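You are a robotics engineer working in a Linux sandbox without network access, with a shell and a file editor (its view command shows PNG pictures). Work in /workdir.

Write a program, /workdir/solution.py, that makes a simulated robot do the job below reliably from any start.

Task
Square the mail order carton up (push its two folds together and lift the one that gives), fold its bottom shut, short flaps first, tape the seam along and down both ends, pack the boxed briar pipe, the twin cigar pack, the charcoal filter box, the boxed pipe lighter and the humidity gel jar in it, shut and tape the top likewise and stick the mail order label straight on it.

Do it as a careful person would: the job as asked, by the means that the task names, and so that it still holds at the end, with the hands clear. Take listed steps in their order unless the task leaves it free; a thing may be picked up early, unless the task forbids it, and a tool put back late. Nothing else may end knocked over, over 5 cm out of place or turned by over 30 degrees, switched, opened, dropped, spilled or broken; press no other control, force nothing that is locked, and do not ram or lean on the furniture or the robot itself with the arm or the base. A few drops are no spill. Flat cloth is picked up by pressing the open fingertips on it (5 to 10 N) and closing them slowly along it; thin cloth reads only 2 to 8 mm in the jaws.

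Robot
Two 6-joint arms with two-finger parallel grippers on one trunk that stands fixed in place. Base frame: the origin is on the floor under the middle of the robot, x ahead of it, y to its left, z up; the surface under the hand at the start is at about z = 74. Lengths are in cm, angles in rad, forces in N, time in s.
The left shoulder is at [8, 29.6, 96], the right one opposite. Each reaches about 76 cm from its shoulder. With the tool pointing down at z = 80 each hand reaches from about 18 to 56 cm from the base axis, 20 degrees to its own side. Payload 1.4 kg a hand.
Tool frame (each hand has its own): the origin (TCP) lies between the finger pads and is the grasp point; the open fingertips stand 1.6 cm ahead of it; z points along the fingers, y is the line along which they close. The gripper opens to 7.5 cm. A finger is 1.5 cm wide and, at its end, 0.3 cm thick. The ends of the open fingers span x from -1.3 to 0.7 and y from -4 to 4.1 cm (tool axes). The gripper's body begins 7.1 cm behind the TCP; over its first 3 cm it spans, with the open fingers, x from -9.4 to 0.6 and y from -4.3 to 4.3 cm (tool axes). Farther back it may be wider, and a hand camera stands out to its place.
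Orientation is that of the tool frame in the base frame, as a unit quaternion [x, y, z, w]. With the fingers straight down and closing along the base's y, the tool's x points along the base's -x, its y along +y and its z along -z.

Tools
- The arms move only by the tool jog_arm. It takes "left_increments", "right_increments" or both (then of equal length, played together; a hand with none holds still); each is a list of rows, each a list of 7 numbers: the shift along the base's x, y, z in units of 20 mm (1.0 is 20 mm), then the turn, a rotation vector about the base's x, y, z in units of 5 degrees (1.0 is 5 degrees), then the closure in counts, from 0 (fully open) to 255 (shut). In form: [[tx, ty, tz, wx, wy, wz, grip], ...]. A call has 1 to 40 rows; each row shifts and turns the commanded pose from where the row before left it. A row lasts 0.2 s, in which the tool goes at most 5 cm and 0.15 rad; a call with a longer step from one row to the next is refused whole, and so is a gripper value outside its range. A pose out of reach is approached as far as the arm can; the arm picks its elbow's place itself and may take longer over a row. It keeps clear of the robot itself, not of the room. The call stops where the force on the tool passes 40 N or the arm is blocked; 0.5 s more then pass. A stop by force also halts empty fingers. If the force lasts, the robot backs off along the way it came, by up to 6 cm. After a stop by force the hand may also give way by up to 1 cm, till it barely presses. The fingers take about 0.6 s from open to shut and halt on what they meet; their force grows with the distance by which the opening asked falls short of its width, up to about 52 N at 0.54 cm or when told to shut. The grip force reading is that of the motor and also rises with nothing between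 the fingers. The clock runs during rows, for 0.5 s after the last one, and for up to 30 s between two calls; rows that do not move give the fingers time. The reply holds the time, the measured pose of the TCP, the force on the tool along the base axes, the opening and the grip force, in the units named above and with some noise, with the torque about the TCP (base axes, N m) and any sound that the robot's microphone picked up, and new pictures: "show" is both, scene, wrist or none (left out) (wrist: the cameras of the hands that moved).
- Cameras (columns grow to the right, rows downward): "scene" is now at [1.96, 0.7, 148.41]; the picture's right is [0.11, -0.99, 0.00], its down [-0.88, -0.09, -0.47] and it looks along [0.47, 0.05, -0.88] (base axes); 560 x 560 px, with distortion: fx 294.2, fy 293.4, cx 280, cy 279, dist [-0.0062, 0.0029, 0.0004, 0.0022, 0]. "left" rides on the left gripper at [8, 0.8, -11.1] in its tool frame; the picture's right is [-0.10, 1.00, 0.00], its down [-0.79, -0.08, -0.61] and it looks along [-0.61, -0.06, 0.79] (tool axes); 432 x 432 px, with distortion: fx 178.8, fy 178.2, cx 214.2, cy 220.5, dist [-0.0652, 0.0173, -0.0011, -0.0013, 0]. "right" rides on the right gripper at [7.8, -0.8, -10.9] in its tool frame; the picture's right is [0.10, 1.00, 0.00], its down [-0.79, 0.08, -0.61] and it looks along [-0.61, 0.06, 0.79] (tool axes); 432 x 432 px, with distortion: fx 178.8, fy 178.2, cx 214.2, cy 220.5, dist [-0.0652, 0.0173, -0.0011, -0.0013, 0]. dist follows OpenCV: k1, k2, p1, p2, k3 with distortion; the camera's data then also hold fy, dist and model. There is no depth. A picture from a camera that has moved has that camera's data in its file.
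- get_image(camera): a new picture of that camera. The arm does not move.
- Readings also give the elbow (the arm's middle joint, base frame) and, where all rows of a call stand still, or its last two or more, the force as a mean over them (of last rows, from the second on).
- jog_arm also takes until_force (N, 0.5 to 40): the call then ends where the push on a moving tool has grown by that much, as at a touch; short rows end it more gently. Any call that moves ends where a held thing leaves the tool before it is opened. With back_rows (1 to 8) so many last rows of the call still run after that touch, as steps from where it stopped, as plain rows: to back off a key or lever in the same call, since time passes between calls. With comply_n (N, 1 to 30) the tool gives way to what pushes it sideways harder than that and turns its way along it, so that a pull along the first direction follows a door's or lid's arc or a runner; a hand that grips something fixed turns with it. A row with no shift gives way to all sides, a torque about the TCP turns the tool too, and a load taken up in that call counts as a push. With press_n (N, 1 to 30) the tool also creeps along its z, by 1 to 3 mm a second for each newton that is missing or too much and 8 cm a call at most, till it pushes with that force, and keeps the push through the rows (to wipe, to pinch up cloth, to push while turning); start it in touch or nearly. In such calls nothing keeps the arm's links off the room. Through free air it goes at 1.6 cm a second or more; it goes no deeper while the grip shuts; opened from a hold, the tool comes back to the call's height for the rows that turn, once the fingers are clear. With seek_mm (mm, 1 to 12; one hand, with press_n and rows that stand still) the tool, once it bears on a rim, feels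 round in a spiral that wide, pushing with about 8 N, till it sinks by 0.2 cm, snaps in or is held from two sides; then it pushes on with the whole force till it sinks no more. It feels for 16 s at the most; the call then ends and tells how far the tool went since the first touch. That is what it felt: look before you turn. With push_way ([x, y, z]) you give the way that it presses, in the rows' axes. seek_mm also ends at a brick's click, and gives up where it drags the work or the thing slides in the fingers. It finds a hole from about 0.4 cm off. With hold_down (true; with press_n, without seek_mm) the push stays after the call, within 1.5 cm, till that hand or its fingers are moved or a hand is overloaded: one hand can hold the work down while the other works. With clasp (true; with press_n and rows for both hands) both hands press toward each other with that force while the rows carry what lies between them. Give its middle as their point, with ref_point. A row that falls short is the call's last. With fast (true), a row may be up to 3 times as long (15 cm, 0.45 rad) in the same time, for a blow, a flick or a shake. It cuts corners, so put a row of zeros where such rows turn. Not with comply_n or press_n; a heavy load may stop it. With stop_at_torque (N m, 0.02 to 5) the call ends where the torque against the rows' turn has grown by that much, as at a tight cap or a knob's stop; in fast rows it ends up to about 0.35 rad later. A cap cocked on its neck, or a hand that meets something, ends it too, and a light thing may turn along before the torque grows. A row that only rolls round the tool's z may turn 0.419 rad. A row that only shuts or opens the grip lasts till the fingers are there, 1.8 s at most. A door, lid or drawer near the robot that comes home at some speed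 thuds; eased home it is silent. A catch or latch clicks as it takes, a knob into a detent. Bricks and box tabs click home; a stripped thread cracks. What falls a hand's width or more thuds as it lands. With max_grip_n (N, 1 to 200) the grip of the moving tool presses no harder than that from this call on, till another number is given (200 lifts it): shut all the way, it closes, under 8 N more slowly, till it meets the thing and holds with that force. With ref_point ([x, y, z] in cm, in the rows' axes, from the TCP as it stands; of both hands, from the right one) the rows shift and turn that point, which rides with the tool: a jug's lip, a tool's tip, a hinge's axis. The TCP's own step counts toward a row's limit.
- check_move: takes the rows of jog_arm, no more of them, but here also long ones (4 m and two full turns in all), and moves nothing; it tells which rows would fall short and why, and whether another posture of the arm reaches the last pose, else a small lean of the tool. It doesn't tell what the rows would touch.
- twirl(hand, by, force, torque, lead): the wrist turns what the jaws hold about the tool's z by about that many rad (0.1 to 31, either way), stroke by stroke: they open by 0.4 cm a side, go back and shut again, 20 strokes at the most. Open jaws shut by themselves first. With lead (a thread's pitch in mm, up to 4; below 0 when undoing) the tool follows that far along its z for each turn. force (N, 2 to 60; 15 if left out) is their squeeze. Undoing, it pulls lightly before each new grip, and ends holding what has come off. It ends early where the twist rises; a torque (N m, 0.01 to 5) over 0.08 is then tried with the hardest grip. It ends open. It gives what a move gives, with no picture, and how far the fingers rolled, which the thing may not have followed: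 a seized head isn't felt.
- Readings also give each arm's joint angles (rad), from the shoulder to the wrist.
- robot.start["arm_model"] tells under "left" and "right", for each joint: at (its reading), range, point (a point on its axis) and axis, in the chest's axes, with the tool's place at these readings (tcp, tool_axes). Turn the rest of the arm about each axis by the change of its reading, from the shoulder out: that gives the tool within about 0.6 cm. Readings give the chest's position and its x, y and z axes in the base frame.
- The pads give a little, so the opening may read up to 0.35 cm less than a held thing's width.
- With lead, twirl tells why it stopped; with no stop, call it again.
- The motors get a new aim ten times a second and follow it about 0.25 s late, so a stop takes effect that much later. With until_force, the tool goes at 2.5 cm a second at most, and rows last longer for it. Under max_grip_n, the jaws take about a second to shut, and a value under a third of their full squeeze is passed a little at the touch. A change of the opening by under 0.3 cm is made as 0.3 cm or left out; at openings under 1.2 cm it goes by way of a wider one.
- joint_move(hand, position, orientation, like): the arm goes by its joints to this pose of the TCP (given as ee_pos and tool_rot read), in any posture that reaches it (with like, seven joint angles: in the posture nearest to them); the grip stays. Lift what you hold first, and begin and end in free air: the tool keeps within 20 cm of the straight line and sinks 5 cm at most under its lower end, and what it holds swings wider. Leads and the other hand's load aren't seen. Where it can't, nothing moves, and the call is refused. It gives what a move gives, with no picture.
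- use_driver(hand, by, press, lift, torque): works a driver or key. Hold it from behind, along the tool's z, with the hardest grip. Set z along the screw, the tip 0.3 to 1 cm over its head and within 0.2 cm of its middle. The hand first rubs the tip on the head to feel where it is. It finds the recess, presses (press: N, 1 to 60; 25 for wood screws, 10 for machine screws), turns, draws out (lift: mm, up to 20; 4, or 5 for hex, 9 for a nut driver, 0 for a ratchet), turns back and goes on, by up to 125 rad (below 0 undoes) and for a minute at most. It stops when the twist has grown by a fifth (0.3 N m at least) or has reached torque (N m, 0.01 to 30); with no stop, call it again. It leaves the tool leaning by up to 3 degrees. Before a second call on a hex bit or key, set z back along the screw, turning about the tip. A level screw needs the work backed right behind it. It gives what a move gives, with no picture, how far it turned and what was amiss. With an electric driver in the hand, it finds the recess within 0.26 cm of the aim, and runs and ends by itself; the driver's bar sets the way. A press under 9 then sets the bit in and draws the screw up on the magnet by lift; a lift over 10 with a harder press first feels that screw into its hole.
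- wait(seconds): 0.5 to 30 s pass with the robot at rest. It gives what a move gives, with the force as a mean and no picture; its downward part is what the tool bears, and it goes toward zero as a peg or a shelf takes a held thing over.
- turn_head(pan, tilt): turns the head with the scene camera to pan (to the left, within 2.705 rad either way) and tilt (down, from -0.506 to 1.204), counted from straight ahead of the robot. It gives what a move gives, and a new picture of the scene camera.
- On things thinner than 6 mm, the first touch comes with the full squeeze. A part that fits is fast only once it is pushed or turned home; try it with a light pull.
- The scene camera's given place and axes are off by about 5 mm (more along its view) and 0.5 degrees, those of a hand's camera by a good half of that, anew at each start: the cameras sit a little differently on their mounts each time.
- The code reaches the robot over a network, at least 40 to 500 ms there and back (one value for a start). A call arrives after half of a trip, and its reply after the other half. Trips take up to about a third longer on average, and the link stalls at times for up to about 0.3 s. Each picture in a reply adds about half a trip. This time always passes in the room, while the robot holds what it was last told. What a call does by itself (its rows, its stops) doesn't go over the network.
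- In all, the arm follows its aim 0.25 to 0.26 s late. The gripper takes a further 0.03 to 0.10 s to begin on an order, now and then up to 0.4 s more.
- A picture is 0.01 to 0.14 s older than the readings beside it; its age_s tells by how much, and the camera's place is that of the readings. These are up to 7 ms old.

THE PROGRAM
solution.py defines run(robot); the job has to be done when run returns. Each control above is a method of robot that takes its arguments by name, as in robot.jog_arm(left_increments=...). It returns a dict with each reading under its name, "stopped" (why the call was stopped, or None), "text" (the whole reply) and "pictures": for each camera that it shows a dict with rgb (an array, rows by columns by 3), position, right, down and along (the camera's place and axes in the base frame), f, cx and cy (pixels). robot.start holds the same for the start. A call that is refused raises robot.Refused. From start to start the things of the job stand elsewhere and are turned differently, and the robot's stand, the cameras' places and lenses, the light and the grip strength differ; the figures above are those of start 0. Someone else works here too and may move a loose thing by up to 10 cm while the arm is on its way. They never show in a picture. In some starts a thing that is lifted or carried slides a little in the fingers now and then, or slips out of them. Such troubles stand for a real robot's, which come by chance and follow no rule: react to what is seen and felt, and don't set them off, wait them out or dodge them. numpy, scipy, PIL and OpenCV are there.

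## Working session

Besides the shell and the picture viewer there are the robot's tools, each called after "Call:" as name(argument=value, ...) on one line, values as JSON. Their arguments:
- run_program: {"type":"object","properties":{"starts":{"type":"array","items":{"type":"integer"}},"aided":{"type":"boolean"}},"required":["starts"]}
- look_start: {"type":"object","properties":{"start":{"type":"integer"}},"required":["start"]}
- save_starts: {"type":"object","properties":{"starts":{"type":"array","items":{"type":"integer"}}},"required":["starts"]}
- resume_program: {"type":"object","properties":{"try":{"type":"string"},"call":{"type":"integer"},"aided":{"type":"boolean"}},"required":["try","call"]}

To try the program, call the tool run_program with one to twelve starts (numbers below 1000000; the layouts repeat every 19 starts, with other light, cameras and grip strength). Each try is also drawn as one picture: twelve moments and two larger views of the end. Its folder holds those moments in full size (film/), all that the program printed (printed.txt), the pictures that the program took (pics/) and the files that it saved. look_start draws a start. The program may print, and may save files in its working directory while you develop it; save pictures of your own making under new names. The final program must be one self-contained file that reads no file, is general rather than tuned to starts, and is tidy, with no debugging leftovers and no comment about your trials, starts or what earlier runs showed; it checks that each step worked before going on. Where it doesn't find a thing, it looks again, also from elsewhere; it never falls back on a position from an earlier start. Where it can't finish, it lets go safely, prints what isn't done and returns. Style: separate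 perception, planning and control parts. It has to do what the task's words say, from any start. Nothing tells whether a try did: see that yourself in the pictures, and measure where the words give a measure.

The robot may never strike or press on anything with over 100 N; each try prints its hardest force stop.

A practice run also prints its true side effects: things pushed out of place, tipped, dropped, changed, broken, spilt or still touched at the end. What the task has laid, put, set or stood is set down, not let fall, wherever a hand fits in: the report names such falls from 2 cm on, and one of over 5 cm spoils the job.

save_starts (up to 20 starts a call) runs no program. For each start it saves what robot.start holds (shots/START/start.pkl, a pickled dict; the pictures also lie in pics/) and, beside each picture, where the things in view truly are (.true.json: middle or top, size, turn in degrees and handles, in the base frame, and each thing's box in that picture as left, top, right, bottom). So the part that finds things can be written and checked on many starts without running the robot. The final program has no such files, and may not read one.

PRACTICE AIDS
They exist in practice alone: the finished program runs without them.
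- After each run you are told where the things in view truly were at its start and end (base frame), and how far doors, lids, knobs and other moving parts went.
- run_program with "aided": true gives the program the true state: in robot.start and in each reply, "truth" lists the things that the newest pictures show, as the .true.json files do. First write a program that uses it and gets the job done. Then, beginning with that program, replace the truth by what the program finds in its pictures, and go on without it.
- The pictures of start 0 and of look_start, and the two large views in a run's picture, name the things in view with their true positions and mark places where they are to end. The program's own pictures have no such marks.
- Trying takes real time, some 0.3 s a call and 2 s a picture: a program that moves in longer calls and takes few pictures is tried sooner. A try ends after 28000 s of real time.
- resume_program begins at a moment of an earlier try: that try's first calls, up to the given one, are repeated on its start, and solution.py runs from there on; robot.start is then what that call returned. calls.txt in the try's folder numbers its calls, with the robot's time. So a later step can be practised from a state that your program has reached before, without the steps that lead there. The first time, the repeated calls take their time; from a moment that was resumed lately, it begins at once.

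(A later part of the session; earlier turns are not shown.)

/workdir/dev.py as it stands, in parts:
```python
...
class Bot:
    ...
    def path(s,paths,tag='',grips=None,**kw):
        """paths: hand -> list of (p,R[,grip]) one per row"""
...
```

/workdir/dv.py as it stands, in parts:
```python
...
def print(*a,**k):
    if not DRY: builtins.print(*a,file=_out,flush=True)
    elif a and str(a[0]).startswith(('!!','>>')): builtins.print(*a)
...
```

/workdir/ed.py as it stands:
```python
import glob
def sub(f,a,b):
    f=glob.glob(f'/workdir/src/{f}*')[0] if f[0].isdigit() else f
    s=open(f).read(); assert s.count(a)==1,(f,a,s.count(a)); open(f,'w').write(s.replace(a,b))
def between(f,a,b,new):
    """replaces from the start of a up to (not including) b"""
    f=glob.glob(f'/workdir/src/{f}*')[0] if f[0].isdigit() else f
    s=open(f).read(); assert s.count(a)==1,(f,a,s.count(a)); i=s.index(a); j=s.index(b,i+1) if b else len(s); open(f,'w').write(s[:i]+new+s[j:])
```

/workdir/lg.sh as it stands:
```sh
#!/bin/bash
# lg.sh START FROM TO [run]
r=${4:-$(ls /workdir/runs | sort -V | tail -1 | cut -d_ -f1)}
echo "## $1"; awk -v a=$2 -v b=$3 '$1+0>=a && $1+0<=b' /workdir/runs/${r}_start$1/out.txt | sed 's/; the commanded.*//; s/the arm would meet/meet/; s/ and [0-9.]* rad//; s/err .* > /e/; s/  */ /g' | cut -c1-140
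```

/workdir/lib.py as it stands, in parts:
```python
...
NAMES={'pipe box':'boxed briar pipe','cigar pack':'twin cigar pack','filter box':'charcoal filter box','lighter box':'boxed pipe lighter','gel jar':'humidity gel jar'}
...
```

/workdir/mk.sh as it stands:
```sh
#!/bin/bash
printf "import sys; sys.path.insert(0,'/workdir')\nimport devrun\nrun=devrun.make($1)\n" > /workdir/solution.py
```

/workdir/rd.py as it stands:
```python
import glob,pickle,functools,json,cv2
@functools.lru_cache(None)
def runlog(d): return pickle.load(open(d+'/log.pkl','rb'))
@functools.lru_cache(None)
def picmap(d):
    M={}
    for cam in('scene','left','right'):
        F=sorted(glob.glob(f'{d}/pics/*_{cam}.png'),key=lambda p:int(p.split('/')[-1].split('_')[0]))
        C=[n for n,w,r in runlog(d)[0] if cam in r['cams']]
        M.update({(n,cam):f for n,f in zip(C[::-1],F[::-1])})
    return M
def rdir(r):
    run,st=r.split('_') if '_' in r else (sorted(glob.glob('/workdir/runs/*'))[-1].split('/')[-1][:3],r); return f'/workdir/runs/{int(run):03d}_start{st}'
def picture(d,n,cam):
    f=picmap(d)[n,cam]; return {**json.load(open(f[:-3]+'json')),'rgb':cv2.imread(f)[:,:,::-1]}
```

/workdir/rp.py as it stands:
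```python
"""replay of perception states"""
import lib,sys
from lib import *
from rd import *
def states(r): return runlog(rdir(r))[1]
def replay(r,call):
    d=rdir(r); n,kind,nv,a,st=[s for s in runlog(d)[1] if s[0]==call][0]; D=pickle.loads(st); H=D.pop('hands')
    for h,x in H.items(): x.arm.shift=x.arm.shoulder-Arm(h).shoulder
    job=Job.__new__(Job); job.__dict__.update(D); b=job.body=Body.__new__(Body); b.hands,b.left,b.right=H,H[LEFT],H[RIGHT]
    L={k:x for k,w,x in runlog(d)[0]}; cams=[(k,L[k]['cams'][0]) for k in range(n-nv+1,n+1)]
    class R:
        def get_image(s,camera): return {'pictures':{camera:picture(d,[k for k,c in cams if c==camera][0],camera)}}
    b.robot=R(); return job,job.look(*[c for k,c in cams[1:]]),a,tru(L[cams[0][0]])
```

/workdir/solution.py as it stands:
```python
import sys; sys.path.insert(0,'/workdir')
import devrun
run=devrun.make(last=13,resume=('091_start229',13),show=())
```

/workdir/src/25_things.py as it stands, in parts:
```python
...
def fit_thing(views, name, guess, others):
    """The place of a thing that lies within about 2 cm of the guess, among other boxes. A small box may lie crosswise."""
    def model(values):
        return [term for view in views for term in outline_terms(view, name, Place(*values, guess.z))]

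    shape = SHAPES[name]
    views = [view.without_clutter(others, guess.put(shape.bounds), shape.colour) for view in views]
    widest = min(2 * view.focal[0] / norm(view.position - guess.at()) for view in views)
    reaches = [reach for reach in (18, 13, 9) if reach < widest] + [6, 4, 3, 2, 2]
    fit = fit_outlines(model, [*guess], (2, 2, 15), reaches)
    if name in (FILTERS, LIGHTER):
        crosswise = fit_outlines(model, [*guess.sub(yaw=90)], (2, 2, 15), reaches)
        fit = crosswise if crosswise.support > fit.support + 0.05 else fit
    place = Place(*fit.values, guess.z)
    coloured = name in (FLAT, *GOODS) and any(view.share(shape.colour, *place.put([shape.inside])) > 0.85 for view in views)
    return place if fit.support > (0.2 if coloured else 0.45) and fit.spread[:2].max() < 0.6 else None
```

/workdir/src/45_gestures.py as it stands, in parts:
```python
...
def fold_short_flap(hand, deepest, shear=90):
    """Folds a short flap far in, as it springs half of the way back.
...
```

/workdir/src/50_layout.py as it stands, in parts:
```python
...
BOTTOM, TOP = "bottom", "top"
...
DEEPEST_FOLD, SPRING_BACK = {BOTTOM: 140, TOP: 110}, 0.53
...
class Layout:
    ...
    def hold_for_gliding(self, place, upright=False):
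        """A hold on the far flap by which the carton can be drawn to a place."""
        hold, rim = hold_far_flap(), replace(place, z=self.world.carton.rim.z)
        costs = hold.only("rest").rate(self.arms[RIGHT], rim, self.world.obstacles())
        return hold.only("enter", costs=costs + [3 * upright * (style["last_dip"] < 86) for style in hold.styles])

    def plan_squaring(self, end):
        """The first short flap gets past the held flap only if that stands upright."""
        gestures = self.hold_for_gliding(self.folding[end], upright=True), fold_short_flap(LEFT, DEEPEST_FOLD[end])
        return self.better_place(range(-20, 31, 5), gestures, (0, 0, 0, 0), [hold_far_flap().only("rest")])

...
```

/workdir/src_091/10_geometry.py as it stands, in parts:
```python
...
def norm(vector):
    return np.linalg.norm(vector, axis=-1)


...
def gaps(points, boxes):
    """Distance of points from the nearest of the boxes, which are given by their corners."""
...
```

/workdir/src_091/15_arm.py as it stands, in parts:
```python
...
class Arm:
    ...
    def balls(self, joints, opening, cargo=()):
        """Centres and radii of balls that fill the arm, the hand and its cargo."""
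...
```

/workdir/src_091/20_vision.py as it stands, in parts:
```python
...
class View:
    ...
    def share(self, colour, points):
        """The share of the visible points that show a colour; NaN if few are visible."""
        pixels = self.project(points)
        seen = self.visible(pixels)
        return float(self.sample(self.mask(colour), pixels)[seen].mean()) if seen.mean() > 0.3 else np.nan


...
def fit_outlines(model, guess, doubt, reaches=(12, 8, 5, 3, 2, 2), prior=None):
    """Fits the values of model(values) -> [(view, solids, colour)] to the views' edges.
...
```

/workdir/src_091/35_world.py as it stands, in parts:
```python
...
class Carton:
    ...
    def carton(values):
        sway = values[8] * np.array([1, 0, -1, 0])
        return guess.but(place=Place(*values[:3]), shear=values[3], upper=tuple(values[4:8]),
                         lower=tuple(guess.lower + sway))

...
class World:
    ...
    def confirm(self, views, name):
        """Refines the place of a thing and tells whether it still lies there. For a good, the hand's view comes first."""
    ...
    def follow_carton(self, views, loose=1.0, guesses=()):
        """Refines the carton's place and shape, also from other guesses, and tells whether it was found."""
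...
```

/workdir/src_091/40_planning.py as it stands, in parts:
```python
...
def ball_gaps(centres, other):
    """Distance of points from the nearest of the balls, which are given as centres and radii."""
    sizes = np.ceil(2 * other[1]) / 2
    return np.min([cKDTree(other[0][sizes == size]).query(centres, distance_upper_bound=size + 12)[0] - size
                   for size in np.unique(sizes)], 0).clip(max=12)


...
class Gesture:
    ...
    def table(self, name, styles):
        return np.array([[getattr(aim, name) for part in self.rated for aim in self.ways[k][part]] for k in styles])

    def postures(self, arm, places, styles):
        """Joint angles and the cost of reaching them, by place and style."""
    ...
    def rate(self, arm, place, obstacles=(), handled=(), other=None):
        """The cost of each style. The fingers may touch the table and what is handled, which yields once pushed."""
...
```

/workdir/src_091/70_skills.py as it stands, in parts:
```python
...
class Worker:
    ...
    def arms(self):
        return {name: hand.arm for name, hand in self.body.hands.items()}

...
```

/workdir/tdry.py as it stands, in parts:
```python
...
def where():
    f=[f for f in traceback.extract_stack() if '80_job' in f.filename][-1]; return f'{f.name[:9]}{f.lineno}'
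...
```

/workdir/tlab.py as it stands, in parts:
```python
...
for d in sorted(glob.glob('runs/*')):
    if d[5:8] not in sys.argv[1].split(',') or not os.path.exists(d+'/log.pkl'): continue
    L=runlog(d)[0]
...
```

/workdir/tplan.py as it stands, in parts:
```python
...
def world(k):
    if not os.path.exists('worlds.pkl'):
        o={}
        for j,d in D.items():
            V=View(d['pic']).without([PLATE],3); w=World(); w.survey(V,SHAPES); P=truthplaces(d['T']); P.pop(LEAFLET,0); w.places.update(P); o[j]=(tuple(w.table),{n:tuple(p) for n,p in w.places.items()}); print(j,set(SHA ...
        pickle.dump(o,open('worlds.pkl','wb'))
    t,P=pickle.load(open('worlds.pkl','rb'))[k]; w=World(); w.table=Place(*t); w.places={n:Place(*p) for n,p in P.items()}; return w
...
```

View /workdir/v/a.png

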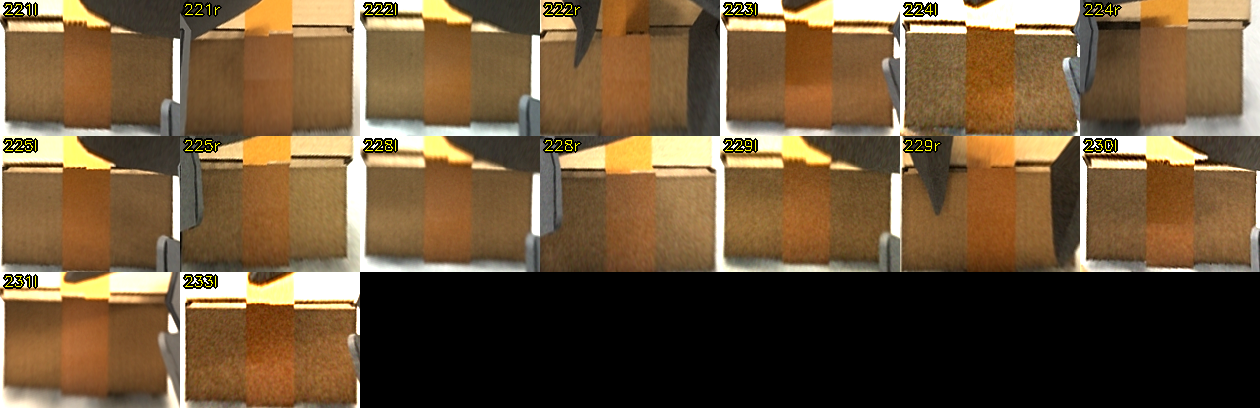

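Call:
resume_program(try="091_start229", call=460, aided=true)

```text
start 229: the program ran to its end; ended at 1098 s after 25 calls; force stops 0; side effects: none; picture: runs/092_start229/film.png
truly, at the start (base frame, cm): boxed briar pipe middle [61.5, 14.1, 75.9], turned -130.0 degrees; mail order carton inside top [31.3, -11.8, 82.8], turned -98.0 degrees; twin cigar pack middle [44.8, 16.9, 75.3], turned 67.0 degrees; charcoal filter box middle [33.7, 3.7, 75.7], turned -7.0 degrees; boxed pipe lighter middle [34.4, 25.0, 75.4], turned -48.0 degrees; humidity gel jar middle [25.3, 9.3, 75.9], turned -55.0 degrees; mail order label middle [47.4, -50.9, 81.5], turned -98.0 degrees; mail order carton back wall middle [33.3, -29.2, 75.2], turned to 178.0 degrees (shut 90.0, open 0.0); mail order carton back bottom flap middle [24.0, -27.9, 75.2], turned to 0.0 degrees (shut 90.0, open 0.0); mail order carton back top flap middle [42.6, -30.6, 75.2], turned to 0.0 degrees (shut 90.0, open 0.0); mail order carton front bottom flap middle [26.4, -11.1, 74.2], turned to 0.0 degrees (shut 90.0, open 0.0); mail order carton left wall middle [36.3, -8.4, 74.9], turned to 2.0 degrees (shut 90.0, open 0.0); mail order carton left bottom flap middle [27.4, -7.2, 74.9], turned to 0.0 degrees (shut 90.0, open 0.0); mail order carton front top flap middle [45.0, -13.7, 74.2], turned to 0.0 degrees (shut 90.0, open 0.0); mail order carton left top flap middle [45.2, -9.7, 74.9], turned to 0.0 degrees (shut 90.0, open 0.0); label feeder middle [49.9, -51.3, 77.7], turned -98.0 degrees
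truly, at the end (base frame, cm): boxed briar pipe middle [44.1, -22.0, 76.6], turned 133.0 degrees; mail order carton inside top [43.7, -17.3, 74.8], turned -46.0 degrees; twin cigar pack middle [48.6, -18.2, 76.0], turned -47.0 degrees; charcoal filter box middle [46.8, -16.4, 79.0], turned -47.0 degrees; boxed pipe lighter middle [42.8, -20.4, 79.8], turned -46.0 degrees; humidity gel jar middle [51.5, -21.5, 79.3], turned -81.0 degrees; mail order label middle [46.1, -14.5, 84.6], turned -136.0 degrees; red tape gun middle [30.4, -62.1, 76.9], turned 6.0 degrees; mail order carton back top flap middle [40.9, -20.7, 84.3], turned to 90.2 degrees (shut 90.0, open 0.0); mail order carton back wall middle [37.7, -23.7, 79.2], turned to 91.6 degrees (shut 90.0, open 0.0); label feeder middle [49.9, -51.3, 77.7], turned -98.0 degrees
truly, parts that move: mail order carton back wall turns from 90 (shut) to 0 (open) degrees: 178 at the start, 69.2 to 178 on the way, 91.6 at the end; mail order carton back bottom flap turns from 90 (shut) to 0 (open) degrees: 0 at the start, -5.6 to 90.2 on the way, 90 at the end; mail order carton back top flap turns from 90 (shut) to 0 (open) degrees: 0 at the start, -0.7 to 90.3 on the way, 90.2 at the end; mail order carton front bottom flap turns from 90 (shut) to 0 (open) degrees: 0 at the start, 0 to 90.3 on the way, 90 at the end; mail order carton left wall turns from 90 (shut) to 0 (open) degrees: 2 at the start, 2 to 110.8 on the way, 88.4 at the end; mail order carton left bottom flap turns from 90 (shut) to 0 (open) degrees: 0 at the start, 0 to 139.8 on the way, 89.7 at the end; mail order carton front top flap turns from 90 (shut) to 0 (open) degrees: 0 at the start, -3.4 to 90.2 on the way, 90.2 at the end; mail order carton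 left top flap turns from 90 (shut) to 0 (open) degrees: 0 at the start, -1.3 to 120.2 on the way, 89.9 at the end
```

```bash
cd /workdir && ./lg.sh 224 112 175 091 | cut -c1-120; ./lg.sh 222 18 32 091 | cut -c1-200; grep -n "Trouble" -B8 -A3 runs/091_start233/out.txt | cut -c1-150
```

```text
## 224
112 SEE 1 (45.6,-8.2,0.1) s43L [-1 0 0 0] e(0.1,0.0,-0.1)0.2
112 ===== 3 fold the bottom shut
112 plan stand_up150 r 1.9 40 -45 84
114 SEE 1 (45.6,-8.2,0.1) s43L [-2 -2 1 0] e(0.1,0.0,-0.1)0.2
115 stand_up151 R(-0.3,0.1,-0.3) 
116 stand_up152 R(-0.2,0.0,-0.1)w1.91 fb-5 
117 stand_up153 R(-0.1,0.0,-0.3)w0.27 
118 stand_up160 R(0.3,-0.1,-0.0) W64 
119 stand_up162 R(-0.2,-0.3,-0.0) fb5 
120 stand_up170/release216 R(-0.1,-0.3,0.1)w3.98 fb-1 
121 stand_up170/release217 R(1.3,0.1,0.3) 
123 SEE 1 (45.5,-1.9,4.3) s63 [-1 -1 0 1] e(0.2,0.1,0.1)0.3
123 plan move_open_205 r 3.0 20 -63 88
125 SEE 1 (45.5,-1.9,4.1) s63 [-1 0 1 2] e(0.2,0.1,0.1)0.3
126 move_open_205/pinch208 R(0.0,0.1,-0.5) 
127 move_open_205/pinch209 R(0.0,0.1,-1.1)w0.27 
128 glide178 R(0.8,-0.3,0.7) W53 
129 move_open_208/release216 R(0.5,-0.3,0.6)w3.98 
130 move_open_208/release217 R(0.0,0.1,0.1) 
132 SEE 1 (48.2,-2.4,-9.4) s63 [0 0 1 6] e(-0.1,0.6,0.1)1.2
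132 plan fold_left_215 r 0.4 20 -55 92
134 SEE 1 (48.2,-2.4,-9.2) s62 [1 0 2 6] e(-1.4,0.8,0.1)2.6
135 fold_left_215/pinch208 R(-0.0,-0.1,0.3) 
136 fold_left_215/pinch209 R(-0.1,-0.0,0.4)w0.27 W56 
136 plan push_flap190 l 27.0 8 0
136 PRINT Trouble: the left hand cannot get at the carton.
137 attempt35/let_go232 
138 attempt35/release216 R(-0.1,-0.0,0.1)w3.98 
139 attempt35/release217 R(0.1,-0.0,-0.2) 
141 SEE 1 (48.7,-2.4,-9.6) s56 [ 2 -1 -1 1] e(0.2,0.1,0.1)0.2
141 plan move_open_205 r 0.1 20 -55 92
143 SEE 1 (48.7,-2.4,-9.5) s56 [ 2 -1 -1 0] e(0.1,0.1,0.1)0.2
144 move_open_205/pinch208 R(-0.1,0.0,0.1) 
145 move_open_205/pinch209 R(-0.1,0.0,0.2)w0.27 
146 glide178 R(0.3,0.1,1.3) W49 fb4 
147 move_open_208/release216 R(0.3,0.1,1.3)w3.98 fb-0 
148 move_open_208/release217 R(-0.0,-0.1,-0.1) 
150 SEE 1 (45.0,-1.8,-8.9) s56 [ 3 -1 -4 5] e(-0.0,0.4,0.1)0.8
150 plan fold_left_215 r 0.1 20 -45 92
152 SEE 1 (44.9,-1.8,-8.5) s56 [ 2 -1 -1 4] e(-1.0,0.5,0.1)1.9
153 fold_left_215/pinch208 R(-0.0,0.1,0.1) 
154 fold_left_215/pinch209 R(-0.0,0.2,0.2)w0.27 W52 
154 plan push_flap190 l 16.5 8 0
154 PRINT Trouble: the left hand cannot get at the carton.
155 attempt35/let_go232 L(-0.1,0.2,-0.0) 
156 attempt35/release216 R(-0.0,-0.0,-0.0)w3.98 
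157 attempt35/release217 R(0.1,-0.1,-0.2) 
159 SEE 1 (45.0,-1.8,-8.9) s52 [ 2 -1 -1 0] e(0.1,0.1,0.1)0.2
159 plan move_open_205 r 0.0 20 -45 92
161 SEE 1 (45.0,-1.8,-8.8) s52 [ 2 -1 -1 0] e(0.1,0.1,0.1)0.2
162 move_open_205/pinch208 R(-0.1,-0.1,0.0) 
163 move_open_205/pinch209 R(-0.1,-0.1,0.1)w0.27 
164 glide178 R(-0.0,0.3,0.8) fb4 
165 move_open_208/release216 R(0.0,0.3,0.4)w3.98 fb-0 
166 move_open_208/release217 R(0.0,-0.0,0.0) 
168 SEE 1 (44.4,-1.9,-2.3) s51 [ 2 -1 0 1] e(0.1,0.1,0.1)0.2
168 plan fold_left_215 r 0.2 20 -45 92
170 SEE 1 (44.4,-1.9,-2.3) s51 [ 2 -1 0 1] e(0.1,0.1,0.1)0.2
171 fold_left_215/pinch208 R(-0.0,0.0,0.1) 
172 fold_left_215/pinch209 R(-0.1,-0.0,0.0)w0.27 
172 plan push_flap190 l 6.4 8 0
174 SEE 1 (44.6,-1.9,-2.8) s52 [ 2 -1 -1 0] e(0.1,0.1,-0.0)0.2
175 push_flap191 L(-0.0,-0.0,0.2) 
## 222
19 ===== 1 make room
19 plan stage79 l 0.2 0 -4 0 180
22 CONFIRM cigar pack 1 (43.4,32.2,86.3) cig(-0.1,-7.7,-0.7)
23 stage79/pick155 L(0.2,0.0,-0.0) 
24 stage79/pick156 L(-0.2,0.1,-0.3) 
25 stage79/pick158 L(-0.4,0.1,-0.3)w0.00 
25 PRINT Trouble: the cigar pack is not in the fingers.
26 attempt35/let_go232 
27 attempt35/back_off243 L(0.0,0.1,-0.1) 
29 plan stage79 l 0.0 0 0 0 0
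32 CONFIRM pipe box 1 (51.6,35.2,-85.4) pip(-0.1,-0.0,-0.4)
50-81 set_down317/put180 L(-0.1,0.0,-0.3)  
51-83 layout (50.0,-6.0,0.0) (40.0,-6.0,5.0) (42.0,-18.0,0.0) (48.0,-10.0,55.0) (50.0,-4.0,20.0) (40.0,2.0,5.0) (42.0,-18.0,5.0) (48.0,-8.0,61.0)
52-83 ===== 2 square the carton up
53-83   plan bring_to_o95 l 0.1 0 15 20 0
54-84   plan bring_to_o95 r 0.1 0 4 20 0
55-88   CONFIRM flat carton 1 (45.5,-7.5,32.8) 
56-89 bring_to_o95/drag_to197 L(-2.8,-0.9,-0.0) R(2.3,-0.5,0.6)  
57-90 bring_to_o95/drag_to198 L(-0.3,-0.3,-0.5) R(0.1,-0.2,-0.5)  
58:93 PRINT Trouble: the flat carton is not in its place.
59-94 attempt35/let_go232  
60-94   plan bring_to_o95 l 0.1 0 15 20 0
61-95   plan bring_to_o95 r 0.0 0 15 20 0
```

```bash
cd /workdir && export OMP_NUM_THREADS=1 && sed -n 110,195p src/40_planning.py; grep -n "def fold_short_flap" -B1 -A28 src/45_gestures.py; grep -n "def hold_far_flap" -B1 -A24 src/45_gestures.py; sed -n 62,100p src/50_layout.py; grep -h "plan push_flap[0-9]* l" runs/0{86,91}_*/out.txt | awk '{printf "%s ", $5}'
```

```text
        slack = 0.43 * (joints[..., 2] - 0.24) ** 2
        return joints, shortfall(np.minimum(margins, slack).min(-1) + 0.05, 0.22)

    def rate(self, arm, place, obstacles=(), handled=(), other=None):
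        """The cost of each style. The fingers may touch the table and what is handled, which yields once pushed."""
        styles = np.flatnonzero(np.isfinite(self.costs))
        joints, reach = (values[0] for values in self.postures(arm, [place], styles))
        best = np.argsort(reach + self.costs[styles])[:120]
        styles, joints, costs = styles[best], joints[best], np.full(len(self.ways), np.inf)
        opening, forces = self.table("opening", styles[:1]).max(), self.table("force", styles) @ rot_z(place.yaw).T
        centres, radii = arm.balls(joints, opening, self.cargo)
        points, = place.put([self.table("point", styles)])
        near = np.minimum(gaps(centres, handled), centres[..., 2] - TABLE_Z) - radii
        near[norm(centres - points[:, :, None]) < 3.5 + opening / 4] = 9
        near[np.cumsum(norm(forces), 1) > 0] = 9
        costs[styles] = (self.costs[styles] + reach[best] + shortfall(near.min((1, 2)) + 0.6, 1.6)
                         + shortfall((gaps(centres, obstacles) - radii).min((1, 2)), 2.0))
        told = arm.balls(joints + arm.strain(joints, points, forces), opening, self.cargo)[0] if forces.any() else centres
        costs[styles] += shortfall((gaps(told, TRUNK[:1]) - radii).min((1, 2)) + 0.3, 1.0)
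        if other is not None:
            costs[styles] += shortfall((ball_gaps(centres, other) - radii).min((1, 2)) + 0.5, 3.0)
        return costs

    def swept(self, arm, place, style):
        """Centres and radii of the balls of all rated postures."""
        centres, radii = arm.balls(self.postures(arm, [place], [style])[0][0, 0], SHUT, self.cargo)
        return centres.reshape(-1, 3), np.tile(radii, len(centres))

    def way(self, style, place):
        return Way(self.ways[style], style, place)


def side_by_side(left, right, arms, places):
    """A gesture of each hand, at the costs of doing both together at all of the places."""
    def partner(style):
        gesture = right
        for place in places:
            gesture = gesture.only(costs=gesture.rate(arms[RIGHT], place, other=left.swept(arms[LEFT], place, style)))
        return gesture

    for place in places:
        left = left.only(costs=left.rate(arms[LEFT], place))
    costs = np.full(len(left.costs), np.inf)
    for style in np.argsort(left.costs)[:16]:
        costs[style] = left.costs[style] + partner(style).costs.min()
    return left.only(costs=costs), partner(costs.argmin())


def spots_around(xs, ys, yaws):
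    return [Place(*spot) for spot in itertools.product(xs, ys, yaws)]


def choose_place(spots, costs, demands, arms, obstacles, extra=None):
    """The spot, and its cost, at which the demanded gestures are done best.

    Each demand is a gesture and the offset of its frame from the spot; extra(spot) is a further cost.
    """
    likely = np.flatnonzero(costs < costs.min() + 3)
    rough = costs[likely]
    for gesture, offset in demands:
        styles = np.argsort(gesture.costs)[:72]
        reach = gesture.postures(arms[gesture.hand], [spots[k].sub(*offset) for k in likely], styles)[1]
        rough = rough + (reach + gesture.costs[styles]).min(1)
    best = np.inf, likely[0]
    for rank in np.argsort(rough)[:600]:
        k, cost = likely[rank], costs[likely[rank]]
        if rough[rank] > best[0] - 0.03:
            break
        for gesture, offset in demands:
            if cost < best[0]:
                cost += gesture.rate(arms[gesture.hand], spots[k].sub(*offset), obstacles).min()
        best = min(best, (cost + (extra(spots[k]) if extra and cost < best[0] else 0), k))
    return spots[best[1]], best[0]


def footing(world, spots, boxes, obstacles, room=2.5, support=None):
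    """The cost of standing something on each spot: it needs the table under it and room round it."""
    def everywhere(points):
        return points @ rot_z(np.array([spot.yaw for spot in spots])).swapaxes(1, 2) + [[(s.x, s.y, s.z)] for s in spots]

    points = filled(boxes, 4.0)
    feet = np.vstack(boxes) if support is None else support
    return (3 * shortfall(world.room_on_table(everywhere(feet)).min(1) + 1, 3.0)
            + 3 * shortfall(gaps(everywhere(points), obstacles).min(1), room))


101-
102:def fold_short_flap(hand, deepest, shear=90):
103-    """Folds a short flap far in, as it springs half of the way back.
104-
105-    Open fingers square the walls until the flap is between them; near the held wall they shear them least.
106-    """
107-    inward, squaring = -SIDE[hand] * Y, hand == LEFT
108-    aside = WIDTH * np.array([(1 - sind(shear)) / 4, 0.5 * cosd(shear), 0])
109-
110-    def build(lean, twist):
111-        def aim(bend, push=0.0, radius=7.1, opening=SHUT):
112-            tilt, early = np.interp(bend, (80, 135), (40, 18)), squaring * np.interp(bend, (50, 100), (1, 0))
113-            point, way = on_flap(inward, LENGTH / 2 + 0.2, bend, radius)
114-            axes = rot_z(twist - 3 * early) @ rot_y(lean * (early - 1)) @ frame(sind(tilt) * inward - cosd(tilt) * Z, -inward)
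115-            return Aim(point + 3.5 * early * X - 0.4 * Z - 0.5 * way, axes, opening * squaring, push * way, TIP - 0.5 * X)
116-
117-        return {"enter": [aim(-20, 0, radius, WIDE).moved(aside) for radius in (12, 7.2)],
118-                "fold": [aim(bend, 4.0 if bend else 3.0, opening=WIDE * (bend < 45))
119-                         for bend in (0, 20, 38, 58, 80, (80 + deepest) / 2, deepest)],
120-                "leave": [aim(deepest - 25, 1), aim(70), aim(30, 0, 11)]}
121-
122-    return Gesture(hand, build, lean=(8, 16, 24), twist=(0,) if squaring else (0, -15, -30, 15))
123-
124-
125-@functools.lru_cache(maxsize=None)
126-def pinch_near_flap(first=0):
127-    """Holds the near long flap by its left end, with the fingers' backs out of the far flap's way.
128-
129-    The fold's moment comes with a push that keeps the carton down.
130-    """
89-@functools.lru_cache(maxsize=None)
90:def hold_far_flap():
91-    """Where lift_flap ends, in the frame of the standing carton's rim."""
92-    def build(dip, skew, last_dip):
93-        hold = Aim(np.array([WIDTH / 2 + 0.2, PINCH_ASIDE, FLAP - PINCH_DEPTH]), pinch_axes(last_dip, skew), ref=ZERO)
94-        rest = hold.but(axes=pinch_axes(83, skew)).moved(-0.8 * X)
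95-        above = rest.but(opening=4.0).moved((0, -2, 5))
96-        return {"enter": [above, hold.but(opening=4.0)], "hold": [hold], "rest": [rest], "leave": [above]}
97-
98-    gesture = Gesture(RIGHT, build, **PINCH_STYLES)
99-    return gesture.only("hold", costs=gesture.costs + [(PINCH_UPRIGHT - style["last_dip"]) / 25 for style in gesture.styles])
100-
101-
102-def fold_short_flap(hand, deepest, shear=90):
103-    """Folds a short flap far in, as it springs half of the way back.
104-
105-    Open fingers square the walls until the flap is between them; near the held wall they shear them least.
106-    """
107-    inward, squaring = -SIDE[hand] * Y, hand == LEFT
108-    aside = WIDTH * np.array([(1 - sind(shear)) / 4, 0.5 * cosd(shear), 0])
109-
110-    def build(lean, twist):
111-        def aim(bend, push=0.0, radius=7.1, opening=SHUT):
112-            tilt, early = np.interp(bend, (80, 135), (40, 18)), squaring * np.interp(bend, (50, 100), (1, 0))
113-            point, way = on_flap(inward, LENGTH / 2 + 0.2, bend, radius)
114-            axes = rot_z(twist - 3 * early) @ rot_y(lean * (early - 1)) @ frame(sind(tilt) * inward - cosd(tilt) * Z, -inward)

class Layout:
    """Where the carton is opened, set up, folded, taped and laid down, and the room that this takes."""

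    def __init__(self, world, arms):
        self.world, self.arms = world, arms
        self.setting, self.folding, self.taping, self.berths, self.busy = {}, {}, {}, {}, []
        for end in (BOTTOM, TOP):
            rim = (0, 0, 0, standing(ORIGIN, end).height)
            gestures = [hold_far_flap().only("rest"), pinch_near_flap(), fold_short_flap(RIGHT, DEEPEST_FOLD[end]),
                        bridge_short_flaps(), draw_far_flap()]
            self.folding[end] = self.reserve([BLOCK], range(0, 31, 5), [(gesture, rim) for gesture in gestures])
            demands = [(hold_far_flap(), rim), (fold_short_flap(LEFT, DEEPEST_FOLD[end]), rim)]
            demands += [(slot_grasp(name).only("set"), slot) for name, slot in SLOTS.items() if end == TOP]
            self.setting[end] = self.reserve([BLOCK], range(-30, 31, 5), demands, bias=near(self.folding[end]))
            before = (*PRESSING_OFFSET[end], rim[3])
            demands = [(pinch_near_flap().only("rest", "leave"), before), (press_long_flaps(), before),
                       *((run_tape(), np.add(rim, (0, 0, turned, 0))) for turned in (0, 5 if end == BOTTOM else 2))]
            demands += {BOTTOM: [(tongs(hand).only("enter"), ()) for hand in SIDE],
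                        TOP: [(carry_label().only("lay", "rub"), np.add(rim, LABEL_SPOT))]}[end]
            blocks = [BLOCK, *ORIGIN.sub(*PRESSING_OFFSET[end]).put([BLOCK])]
            self.taping[end] = self.reserve(blocks, range(40, 59 if end == BOTTOM else 62, 3), demands, functools.partial(self.steadying, end), bias=self.crossing)
        lift = self.lift_to_setting(Carton(ORIGIN, lying=True, lower=CLOSED), TOP)
        demands = [(tongs(hand).only("lower", costs=tongs(hand).only("enter").rate(arms[hand], self.taping[BOTTOM])), ())
                   for hand in SIDE] + [(lift, ())]
        self.lying = self.reserve([LYING_BLOCK], range(-10, 41, 10), demands, bias=near(self.taping[BOTTOM].toward(self.setting[TOP], 0.5)))
        self.opening = self.reserve_for_opening(world.places[FLAT])
        for name in (CIGARS, PIPE):
            self.berths[name] = self.reserve_berth(name)

    @property
    def packing_block(self):
        return self.setting[TOP].put([BLOCK])

    def crossing(self, spot):
        """The cost of a seam that points at the left arm, so that the tape gun ends its run there."""
        return 1.2 * shortfall(spot.local(self.arms[LEFT].shoulder)[0] + 4, 20)

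    def steadying(self, end, spot):
0.0 0.0 0.9 0.4 0.4 0.0 0.0 15.1 3.4 0.2 0.0 0.1 0.0 0.0 1.6 0.2 1.1 0.0 0.0 0.0 0.0 0.0 0.7 0.0 0.5 0.0 0.0 0.0 0.2 0.0 1.6 0.0 27.0 16.5 6.4 0.1 0.0 0.0 0.0 0.1 0.1 0.0 0.0 0.0 0.4 0.2 0.0 0.0 0.5 0.0 
```

```bash
cd /workdir && export OMP_NUM_THREADS=1 && cat > tshare.py <<'E'
"""colour share of confirmed goods against the error"""
from rp import *
from multiprocessing import Pool
import os
R=[os.path.basename(d).replace('_start','_') for d in sorted(glob.glob('runs/*')) if d[5:8] in sys.argv[1].split(',') and os.path.exists(d+'/log.pkl')]
def one(r):
    o=[]
    for s in states(r):
        if not(s[1].lower().startswith('conf') and s[3][0] in GOODS): continue
        job,views,a,T=replay(r,s[0]); w=job.world; n=a[0]
        if NAMES[n] not in T: continue
        e0=norm(w.places[n].at()[:2]-T[NAMES[n]]['centre'][:2])
        ok=w.confirm(views,n); p=w.places[n]; e=norm(p.at()[:2]-T[NAMES[n]]['centre'][:2])
        sh=[v.share(SHAPES[n].colour,*p.put([SHAPES[n].inside])) for v in views]
        o.append((r,s[0],n[:3],ok,e0,e,*sh))
    return o
with Pool(2) as P: res=sum(P.map(one,R),[])
print(len(res),sum(x[3] for x in res))
for x in res:
    if x[3] and (x[5]>0.8 or x[-1]<0.75) or not x[3] and x[4]<2: print(*x[:4],*np.round(x[4:],2))
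E
python3 tshare.py 072,077,086,091
```

```text
454 444
072_0 55 pip True 0.06 0.14 0.85 0.74
072_1 70 pip True 0.11 0.42 nan 0.7
072_13 238 pip True 0.33 0.26 0.71 0.73
072_14 247 pip True 0.11 0.19 0.82 0.71
072_7 70 pip True 0.09 0.02 nan 0.72
072_8 67 pip True 0.05 0.34 nan 0.72
077_22 243 pip True 0.19 0.22 0.6 0.56
077_23 38 cig True 2.98 2.63 1.0 0.8
077_23 357 pip True 0.21 0.15 0.89 0.7
077_27 62 pip True 0.12 0.43 nan 0.68
077_29 85 lig True 0.73 0.95 nan 1.0
086_23 75 pip True 0.2 0.06 nan 0.7
086_23 275 pip True 0.21 0.5 nan 0.73
086_34 330 gel True 0.26 0.86 nan 0.87
086_39 71 pip True 0.04 0.39 nan 0.7
086_45 75 pip True 0.23 0.03 nan 0.61
086_45 304 pip True 0.3 0.28 0.52 0.74
086_45 322 pip True 0.22 0.5 0.57 0.63
086_48 101 pip True 0.08 0.36 0.47 0.55
086_52 245 pip True 0.14 0.14 0.9 0.74
091_222 22 cig True 6.19 4.89 0.92 0.36
091_222 32 pip True 0.15 0.08 0.91 0.63
091_222 247 pip True 0.17 0.06 0.74 0.69
091_224 334 pip True 0.1 0.14 0.79 0.71
091_228 71 pip True 0.08 0.12 0.71 0.72
091_228 285 pip True 0.08 0.09 0.82 0.56
091_229 71 pip True 0.08 0.35 nan 0.68
091_229 267 pip True 0.16 0.29 0.71 0.67
091_231 218 cig False 0.26 0.26 0.98 0.8
091_231 223 cig True 0.24 1.17 0.96 0.88
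091_231 242 pip True 0.19 0.26 0.68 0.64
```

```bash
cd /workdir && export OMP_NUM_THREADS=1 && cat > e.py <<'E'
from ed import *
sub('25','''    if name in (FILTERS, LIGHTER):
        crosswise = fit_outlines(model, [*guess.sub(yaw=90)], (2, 2, 15), reaches)
        fit = crosswise if crosswise.support > fit.support + 0.05 else fit
''','''    for rival in [guess.sub(yaw=90)] * (name in (FILTERS, LIGHTER)) + [guess.sub(-5), guess.sub(5)] * (name in (PIPE, CIGARS)):
        other = fit_outlines(model, [*rival], (2, 2, 15), reaches)
        fit = other if other.support > fit.support + 0.05 else fit
''')
sub('25','''    """The place of a thing that lies within about 2 cm of the guess, among other boxes. A small box may lie crosswise."""''',
'''    """The place of a thing within about 2 cm of the guess, among other boxes.

    A short box may also lie crosswise, a long one farther along its length.
    """''')
E
python3 e.py; sed -i 's/ or x\[-1\]<0.75//' tshare.py; python3 tshare.py 072,077,086,091; cat twhy.py | head -30; grep -B3 "plan push_flap[0-9]* l \(15.1\|3.4\)" runs/086_*/out.txt | cut -c1-140
```

```text
454 446
077_29 85 lig True 0.73 0.95 nan 1.0
086_34 330 gel True 0.26 0.86 nan 0.87
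091_231 218 cig False 0.26 0.26 0.98 0.8
091_231 223 cig True 0.24 1.17 0.96 0.88
from tplan import *
from tgap import NM
def why(g,place,w,but,n=4):
    A=arms[g.hand]; obs=w.obstacles(but); c=g.rate(A,place,obs)
    for i in np.argsort(c)[:n]:
        J,re_=g.postures(A,[place],[i]); C,r=A.balls(J[0,0],0); o=[]
        for nm,B in [('trunk',TRUNK)]+[(k,p.put(SHAPES[k].bounds)) for k,p in w.places.items() if k not in but]:
            G=gaps(C,B)-r; a,b=np.unravel_index(G.argmin(),G.shape)
            if G.min()<1.5: o.append(f'{nm}:{NM[b] if b<len(NM) else b}@{a}={G.min():.1f}')
        print(f'  {c[i]:.1f}',*g.styles[i].values(),f'reach {re_[0,0]:.1f}',*o)
if __name__=='__main__':
  for k in(17,6,11,12,1):
    w=world(k)
    for h in SIDE: print(k,h); why(push_fold(h).only('enter','land'),w.places[FLAT],w,(FLAT,*GOODS),1+2*(k in(17,6) and h==RIGHT))
runs/086_start34/out.txt-133   SEE 1 (44.2,-1.4,-8.3) s58 [ 2  0 -1  3] err (-1.6,0.5,0.1)2.5 > (-1.5,0.6,0.1)2.5
runs/086_start34/out.txt-134 fold_left_215/pinch208 R(0.0,0.0,0.2)  
runs/086_start34/out.txt-135 fold_left_215/pinch209 R(-0.1,0.1,0.2)w0.28 W52  
runs/086_start34/out.txt:135   plan push_flap190 l 15.1 8 0
--
runs/086_start34/out.txt-151   SEE 1 (44.0,-2.2,-1.4) s52 [ 1 -1  1  0] err (-0.3,0.1,0.1)0.4 > (-0.2,0.1,0.1)0.3
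runs/086_start34/out.txt-152 fold_left_215/pinch208 R(0.0,-0.0,0.0)  
runs/086_start34/out.txt-153 fold_left_215/pinch209 R(-0.0,-0.0,-0.0)w0.28 fb-1  
runs/086_start34/out.txt:153   plan push_flap190 l 3.4 8 0
```

```bash
cd /workdir && export OMP_NUM_THREADS=1 && grep -n "^NM" -A3 tgap.py | cut -c1-200; cat > t.py <<'E'
from rp import *
for r,c in (('091_224',134),('091_224',152),('091_224',170),('086_34',133),('086_34',151)):
    job,views,a,T=replay(r,c); w=job.world; w.follow_carton(views); g=fold_short_flap(LEFT,DEEPEST_FOLD[BOTTOM],min(w.carton.shear,90)); A=job.arms[LEFT]; place=job.rim()
    J,re_=g.postures(A,[place],[0]); C,rad=A.balls(J[0,0],7.5); o=[]
    pts,=place.put([g.table('point',[0])])
    for nm,G in [('trunk',gaps(C,TRUNK)),('boards',np.where(norm(C-pts[0][:,None])<3.5+7.5/4,9,gaps(C,w.boards))[:2]),('other',ball_gaps(C,job.body.right.balls()))]+[(k,gaps(C,p.put(SHAPES[k].bounds))) for k,p in w.places.items()]:
        G=G-rad; a,b=np.unravel_index(G.argmin(),G.shape)
        if G.min()<3: o.append(f'{nm}:{b}/{len(rad)}@{a}={G.min():.1f}')
    print(r,c,np.round([*w.carton.place],1),round(w.carton.shear),job.rate(g,place).round(1),f'reach {re_[0,0]:.1f}',*o, 'setting',np.round([*job.layout.setting[BOTTOM]]),'folding',np.round([*job.layout.folding[BOTTOM]]))
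    print(J[0,0][:3].round(2))
print(A.low,A.high)
E
python3 t.py; sed -n 222,230p src/50_layout.py; grep -n "OPENED_SHEAR" src/*.py | head -4
```

```text
5:NM=['wr0','wr1','wr2','pitch','elb','f.2','f.4','f.6','f.8','u.5','u.75','cam']+['mnt']*4+['body']*3
6-def draw(B,extra=()):
7-    ims=[]
8-    for ax in((1,0,2),(1,2,0)):
            cost = gesture.rate(self.arms[hand], toward, self.world.obstacles(but=(name,), carton=True)).min()
            drawn = [Place(*(toward.at(-way)[:2]), place.yaw) for way in (2, 4)]
            cost += 0.1 * footing(self.world, drawn, SHAPES[name].bounds, self.world.obstacles(but=(name,)), room=1).sum()
            plans.append((cost + 0.5 * abs(cosd(askew)) + 0.3 * (hand == RIGHT), gesture, toward))
        return min(plans, key=lambda plan: plan[0])[1:]

    def better_place(self, yaws, gestures, offset, movers):
        """A place that suits gestures at an offset from the rim so much better that it pays to move the carton; or None."""
        carton, obstacles = self.world.carton, self.world.obstacles()
src/50_layout.py:7:OPENED_SHEAR = 48
src/50_layout.py:124:        lying = Carton(ORIGIN, lying=True, shear=OPENED_SHEAR)
src/80_job.py:117:        self.guesses = [self.world.carton.but(shear=OPENED_SHEAR)]
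src/80_job.py:120:        self.note(shear=OPENED_SHEAR)Traceback (most recent call last):
  File "/workdir/t.py", line 9, in <module>
    print(r,c,np.round([*w.carton.place],1),round(w.carton.shear),job.rate(g,place).round(1),f'reach {re_[0,0]:.1f}',*o, 'setting',np.round([*job.layout.setting[BOTTOM]]),'folding',np.round([*job.layout.folding[BOTTOM]]))
                                                                                                                                              ^^^^^^^^^^
AttributeError: 'Job' object has no attribute 'layout'. Did you mean: 'lay_out'?
```

```bash
cd /workdir && export OMP_NUM_THREADS=1 && sed -i "s/, 'setting'.*$/)/" t.py && python3 t.py; grep -h "layout" runs/091_start224/out.txt | head -2; grep -h -B4 "plan push_flap[0-9]* l" runs/0{86,91}_*/out.txt | grep "SEE\|plan push" | awk '/SEE/{p=$4" "$5} /plan/{if (p ~ /s[4-7]/) printf "%s %s | ", p,$5}'
```

```text
091_224 134 [48.2 -2.4 -9.2] 62 [27. 27. 27.] reach 26.9 boards:43/65@1=0.7
[[ 0.15  0.99  0.24  1.96  0.87 -1.66]
 [ 0.18  1.06  0.24  1.87  0.87 -1.62]
 [ 0.31  1.05  0.24  1.78  0.88 -1.45]]
091_224 152 [44.9 -1.8 -8.5] 56 [16.5 16.5 16.6] reach 16.5 boards:43/65@1=1.5
[[ 0.14  0.95  0.24  2.    0.87 -1.65]
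 [ 0.18  1.02  0.24  1.9   0.87 -1.6 ]
 [ 0.34  1.01  0.24  1.78  0.88 -1.4 ]]
091_224 170 [44.4 -1.9 -2.3] 51 [6.4 6.5 6.5] reach 6.4 boards:47/65@1=2.4
[[ 0.14  0.88  0.29  1.93  0.87 -1.51]
 [ 0.18  0.64  0.94  1.49  0.88 -1.46]
 [ 0.36  0.63  0.94  1.35  0.9  -1.23]]
086_34 133 [44.2 -1.4 -8.3] 58 [15.1 15.1 15.1] reach 15.1 boards:35/65@0=2.7
[[ 0.13  0.94  0.24  2.01  0.87 -1.65]
 [ 0.17  1.01  0.24  1.91  0.87 -1.61]
 [ 0.33  0.87  0.5   1.66  0.88 -1.4 ]]
086_34 151 [44.  -2.2 -1.4] 52 [3.4 3.4 3.4] reach 3.4 boards:47/65@1=2.3
[[ 0.15  0.73  0.58  1.78  0.87 -1.48]
 [ 0.18  0.59  1.02  1.44  0.88 -1.43]
 [ 0.37  0.59  1.01  1.31  0.91 -1.2 ]]
[-2.55 -1.5   0.42 -1.5   0.22 -2.05] [3.   2.03 2.9  1.54 2.97 2.03]
85 layout (46.0,-8.0,0.0) (44.0,-6.0,5.0) (42.0,-20.0,0.0) (48.0,-10.0,55.0) (50.0,-4.0,10.0) (44.0,4.0,0.0) (44.0,-16.0,10.0) (48.0,-8.0,61.0)
(34.7,-9.8,0.1) s63 0.0 | (40.8,-5.3,-1.3) s60 0.9 | (39.4,-7.0,-1.2) s73 0.4 | (38.8,-7.1,0.5) s63 0.0 | (44.2,-1.4,-8.3) s58 15.1 | (44.0,-2.2,-1.4) s52 3.4 | (34.8,-12.2,0.5) s66 0.0 | (35.4,-11.9,-4.8) s64 0.0 | (43.6,-1.4,2.3) s55 1.6 | (42.9,-3.2,3.0) s56 1.1 | (36.0,-1.6,5.2) s65 0.0 | (34.3,-5.6,5.2) s62 0.0 | (44.7,-3.5,4.1) s61 0.7 | (40.9,-5.6,-0.6) s64 0.5 | (33.4,-3.8,10.2) s63 0.0 | (35.9,0.4,4.6) s64 0.2 | (42.4,-4.3,-1.8) s54 1.6 | (48.2,-2.4,-9.2) s62 27.0 | (44.9,-1.8,-8.5) s56 16.5 | (44.4,-1.9,-2.3) s51 6.4 | (34.5,-12.1,-4.7) s64 0.0 | (34.6,-12.6,0.4) s67 0.0 | (34.0,0.9,4.9) s64 0.1 | (35.1,-11.8,-4.8) s64 0.0 | (43.1,-2.2,5.9) s66 0.4 | (36.3,-3.4,5.8) s62 0.0 | (40.1,-1.7,4.8) s64 0.5 | 
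```

```bash
cd /workdir && export OMP_NUM_THREADS=1 && cat > e.py <<'E'
from ed import *
sub('50','''        gestures = self.hold_for_gliding(self.folding[end], upright=True), fold_short_flap(LEFT, DEEPEST_FOLD[end])
''','''        shear = self.world.carton.shear
        gestures = (self.hold_for_gliding(self.folding[end], upright=True),
                    fold_short_flap(LEFT, DEEPEST_FOLD[end], 90 if shear > 80 else shear - 8))
''')
sub('50','''only if that stands upright."""''','''only if that stands upright. Each hold shears the walls a little more."""''')
E
python3 e.py; ls runs/091_start224/ck3* runs/086_start34/ck3*; ./mk.sh "last=4,resume=('091_start224',3),show=()"
```

```text
runs/086_start34/ck3_111.pkl
runs/091_start224/ck3_112.pkl
```

Call:
resume_program(try="091_start224", call=112, aided=true)

```text
start 224: the program ran to its end; ended at 711 s after 178 calls; force stops 0; side effects: none; picture: runs/093_start224/film.png
truly, at the start (base frame, cm): mail order carton middle [44.0, -17.1, 74.2], turned -97.0 degrees; boxed briar pipe middle [65.8, 3.0, 75.9], turned 126.0 degrees; mail order carton inside top [39.6, -16.6, 82.8], turned -97.0 degrees; twin cigar pack middle [42.6, 4.9, 75.3], turned 126.0 degrees; charcoal filter box middle [47.6, 18.2, 75.7], turned -102.0 degrees; boxed pipe lighter middle [51.9, 27.2, 75.4], turned 63.0 degrees; humidity gel jar middle [62.7, 22.4, 75.9], turned 127.0 degrees; mail order label middle [68.0, -50.2, 81.5], turned -114.0 degrees; mail order carton back bottom flap middle [32.6, -32.8, 75.2], turned to 0.0 degrees (shut 90.0, open 0.0); mail order carton back wall middle [41.9, -34.0, 75.2], turned to 178.0 degrees (shut 90.0, open 0.0); red tape gun middle [44.3, -67.5, 76.9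], turned -3.0 degrees; mail order carton back top flap middle [51.2, -35.2, 75.2], turned to 0.0 degrees (shut 90.0, open 0.0); mail order carton front bottom flap middle [34.7, -16.0, 74.2], turned to 0.0 degrees (shut 90.0, open 0.0)
truly, at the end (base frame, cm): mail order carton middle [41.2, -17.0, 87.6], turned -39.0 degrees; boxed briar pipe middle [44.7, 33.7, 75.9], turned 120.0 degrees; mail order carton inside top [46.7, -10.3, 92.1], turned -39.0 degrees; twin cigar pack middle [59.8, 36.3, 75.3], turned -180.0 degrees; charcoal filter box middle [39.7, 26.3, 75.7], turned 90.0 degrees; boxed pipe lighter middle [54.9, 26.2, 75.4], turned -90.0 degrees; humidity gel jar middle [62.7, 22.4, 75.9], turned 127.0 degrees; mail order label middle [68.0, -50.2, 81.5], turned -114.0 degrees; mail order carton left wall middle [37.0, -2.3, 87.6], turned to 89.0 degrees (shut 90.0, open 0.0)
truly, parts that move: mail order carton back bottom flap turns from 90 (shut) to 0 (open) degrees: 0 at the start, -5.9 to 90.3 on the way, 90.3 at the end; mail order carton back wall turns from 90 (shut) to 0 (open) degrees: 178 at the start, 70.7 to 178 on the way, 91 at the end; mail order carton back top flap turns from 90 (shut) to 0 (open) degrees: 0 at the start, -2.1 to 4.7 on the way, 1.7 at the end; mail order carton front bottom flap turns from 90 (shut) to 0 (open) degrees: 0 at the start, -0.4 to 90.3 on the way, 90.2 at the end; mail order carton left wall turns from 90 (shut) to 0 (open) degrees: 2 at the start, 2 to 109.3 on the way, 89 at the end; mail order carton left bottom flap turns from 90 (shut) to 0 (open) degrees: 0 at the start, 0 to 134.6 on the way, 90 at the end; mail order carton front top flap turns from 90 (shut) to 0 (open) degrees: 0 at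 the start, -1.8 to 3 on the way, 0.6 at the end; mail order carton left top flap turns from 90 (shut) to 0 (open) degrees: 0 at the start, -1.3 to 0.7 on the way, -1.1 at the end
```

```bash
cd /workdir && grep "plan\|SEE\|PRINT\|END" runs/093_start224/out.txt | cut -c1-70 | head -14; grep "PRINT\|END" runs/093_start224/out.txt; python3 tr.py 093
```

```text
112   plan stand_up151 r 1.9 40 -45 84
114   SEE 1 (45.6,-8.2,0.0) s43L [-2 -2  1  0] err (0.0,-0.0,-0.1)0.1 
123   SEE 1 (45.5,-1.6,4.7) s63 [-1  0  0  1] err (1.6,3.4,0.1)5.2 > (
123   plan move_open_206 r 3.2 20 -63 88
125   SEE 1 (45.5,-1.6,4.6) s63 [-1  0  0  1] err (0.2,0.1,0.1)0.3 > (
132   SEE 1 (47.0,-2.8,-12.5) s63 [-1  0  0  6] err (-2.6,1.0,0.1)6.5 
132   plan fold_left_216 r 0.1 20 -45 92
134   SEE 1 (47.1,-2.8,-13.1) s63 [2 0 2 7] err (-2.3,1.0,0.1)4.2 > (-
136   plan push_flap191 l 32.6 8 0
136 PRINT Trouble: the left hand cannot get at the carton.
141   SEE 1 (47.5,-2.8,-13.3) s54 [ 2  0 -1  0] err (-0.8,-0.3,0.1)1.5
141   plan move_open_206 r 0.0 20 -45 92
143   SEE 1 (47.5,-2.8,-13.2) s54 [ 2  0 -1  0] err (0.0,0.1,0.1)0.1 >
150   SEE 1 (44.1,-3.2,-7.5) s54 [ 3 -1 -2  3] err (-2.1,-2.0,0.1)3.5 
136 PRINT Trouble: the left hand cannot get at the carton.
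154 PRINT Trouble: the left hand cannot get at the carton.
290 END ok
093_224 |265 0.2/0 -0.3/0r -0.5/-0r -0.5/-1rr -0.4/0rrr 0.2/-2rr -0.1/-2r -0.5/-2
```

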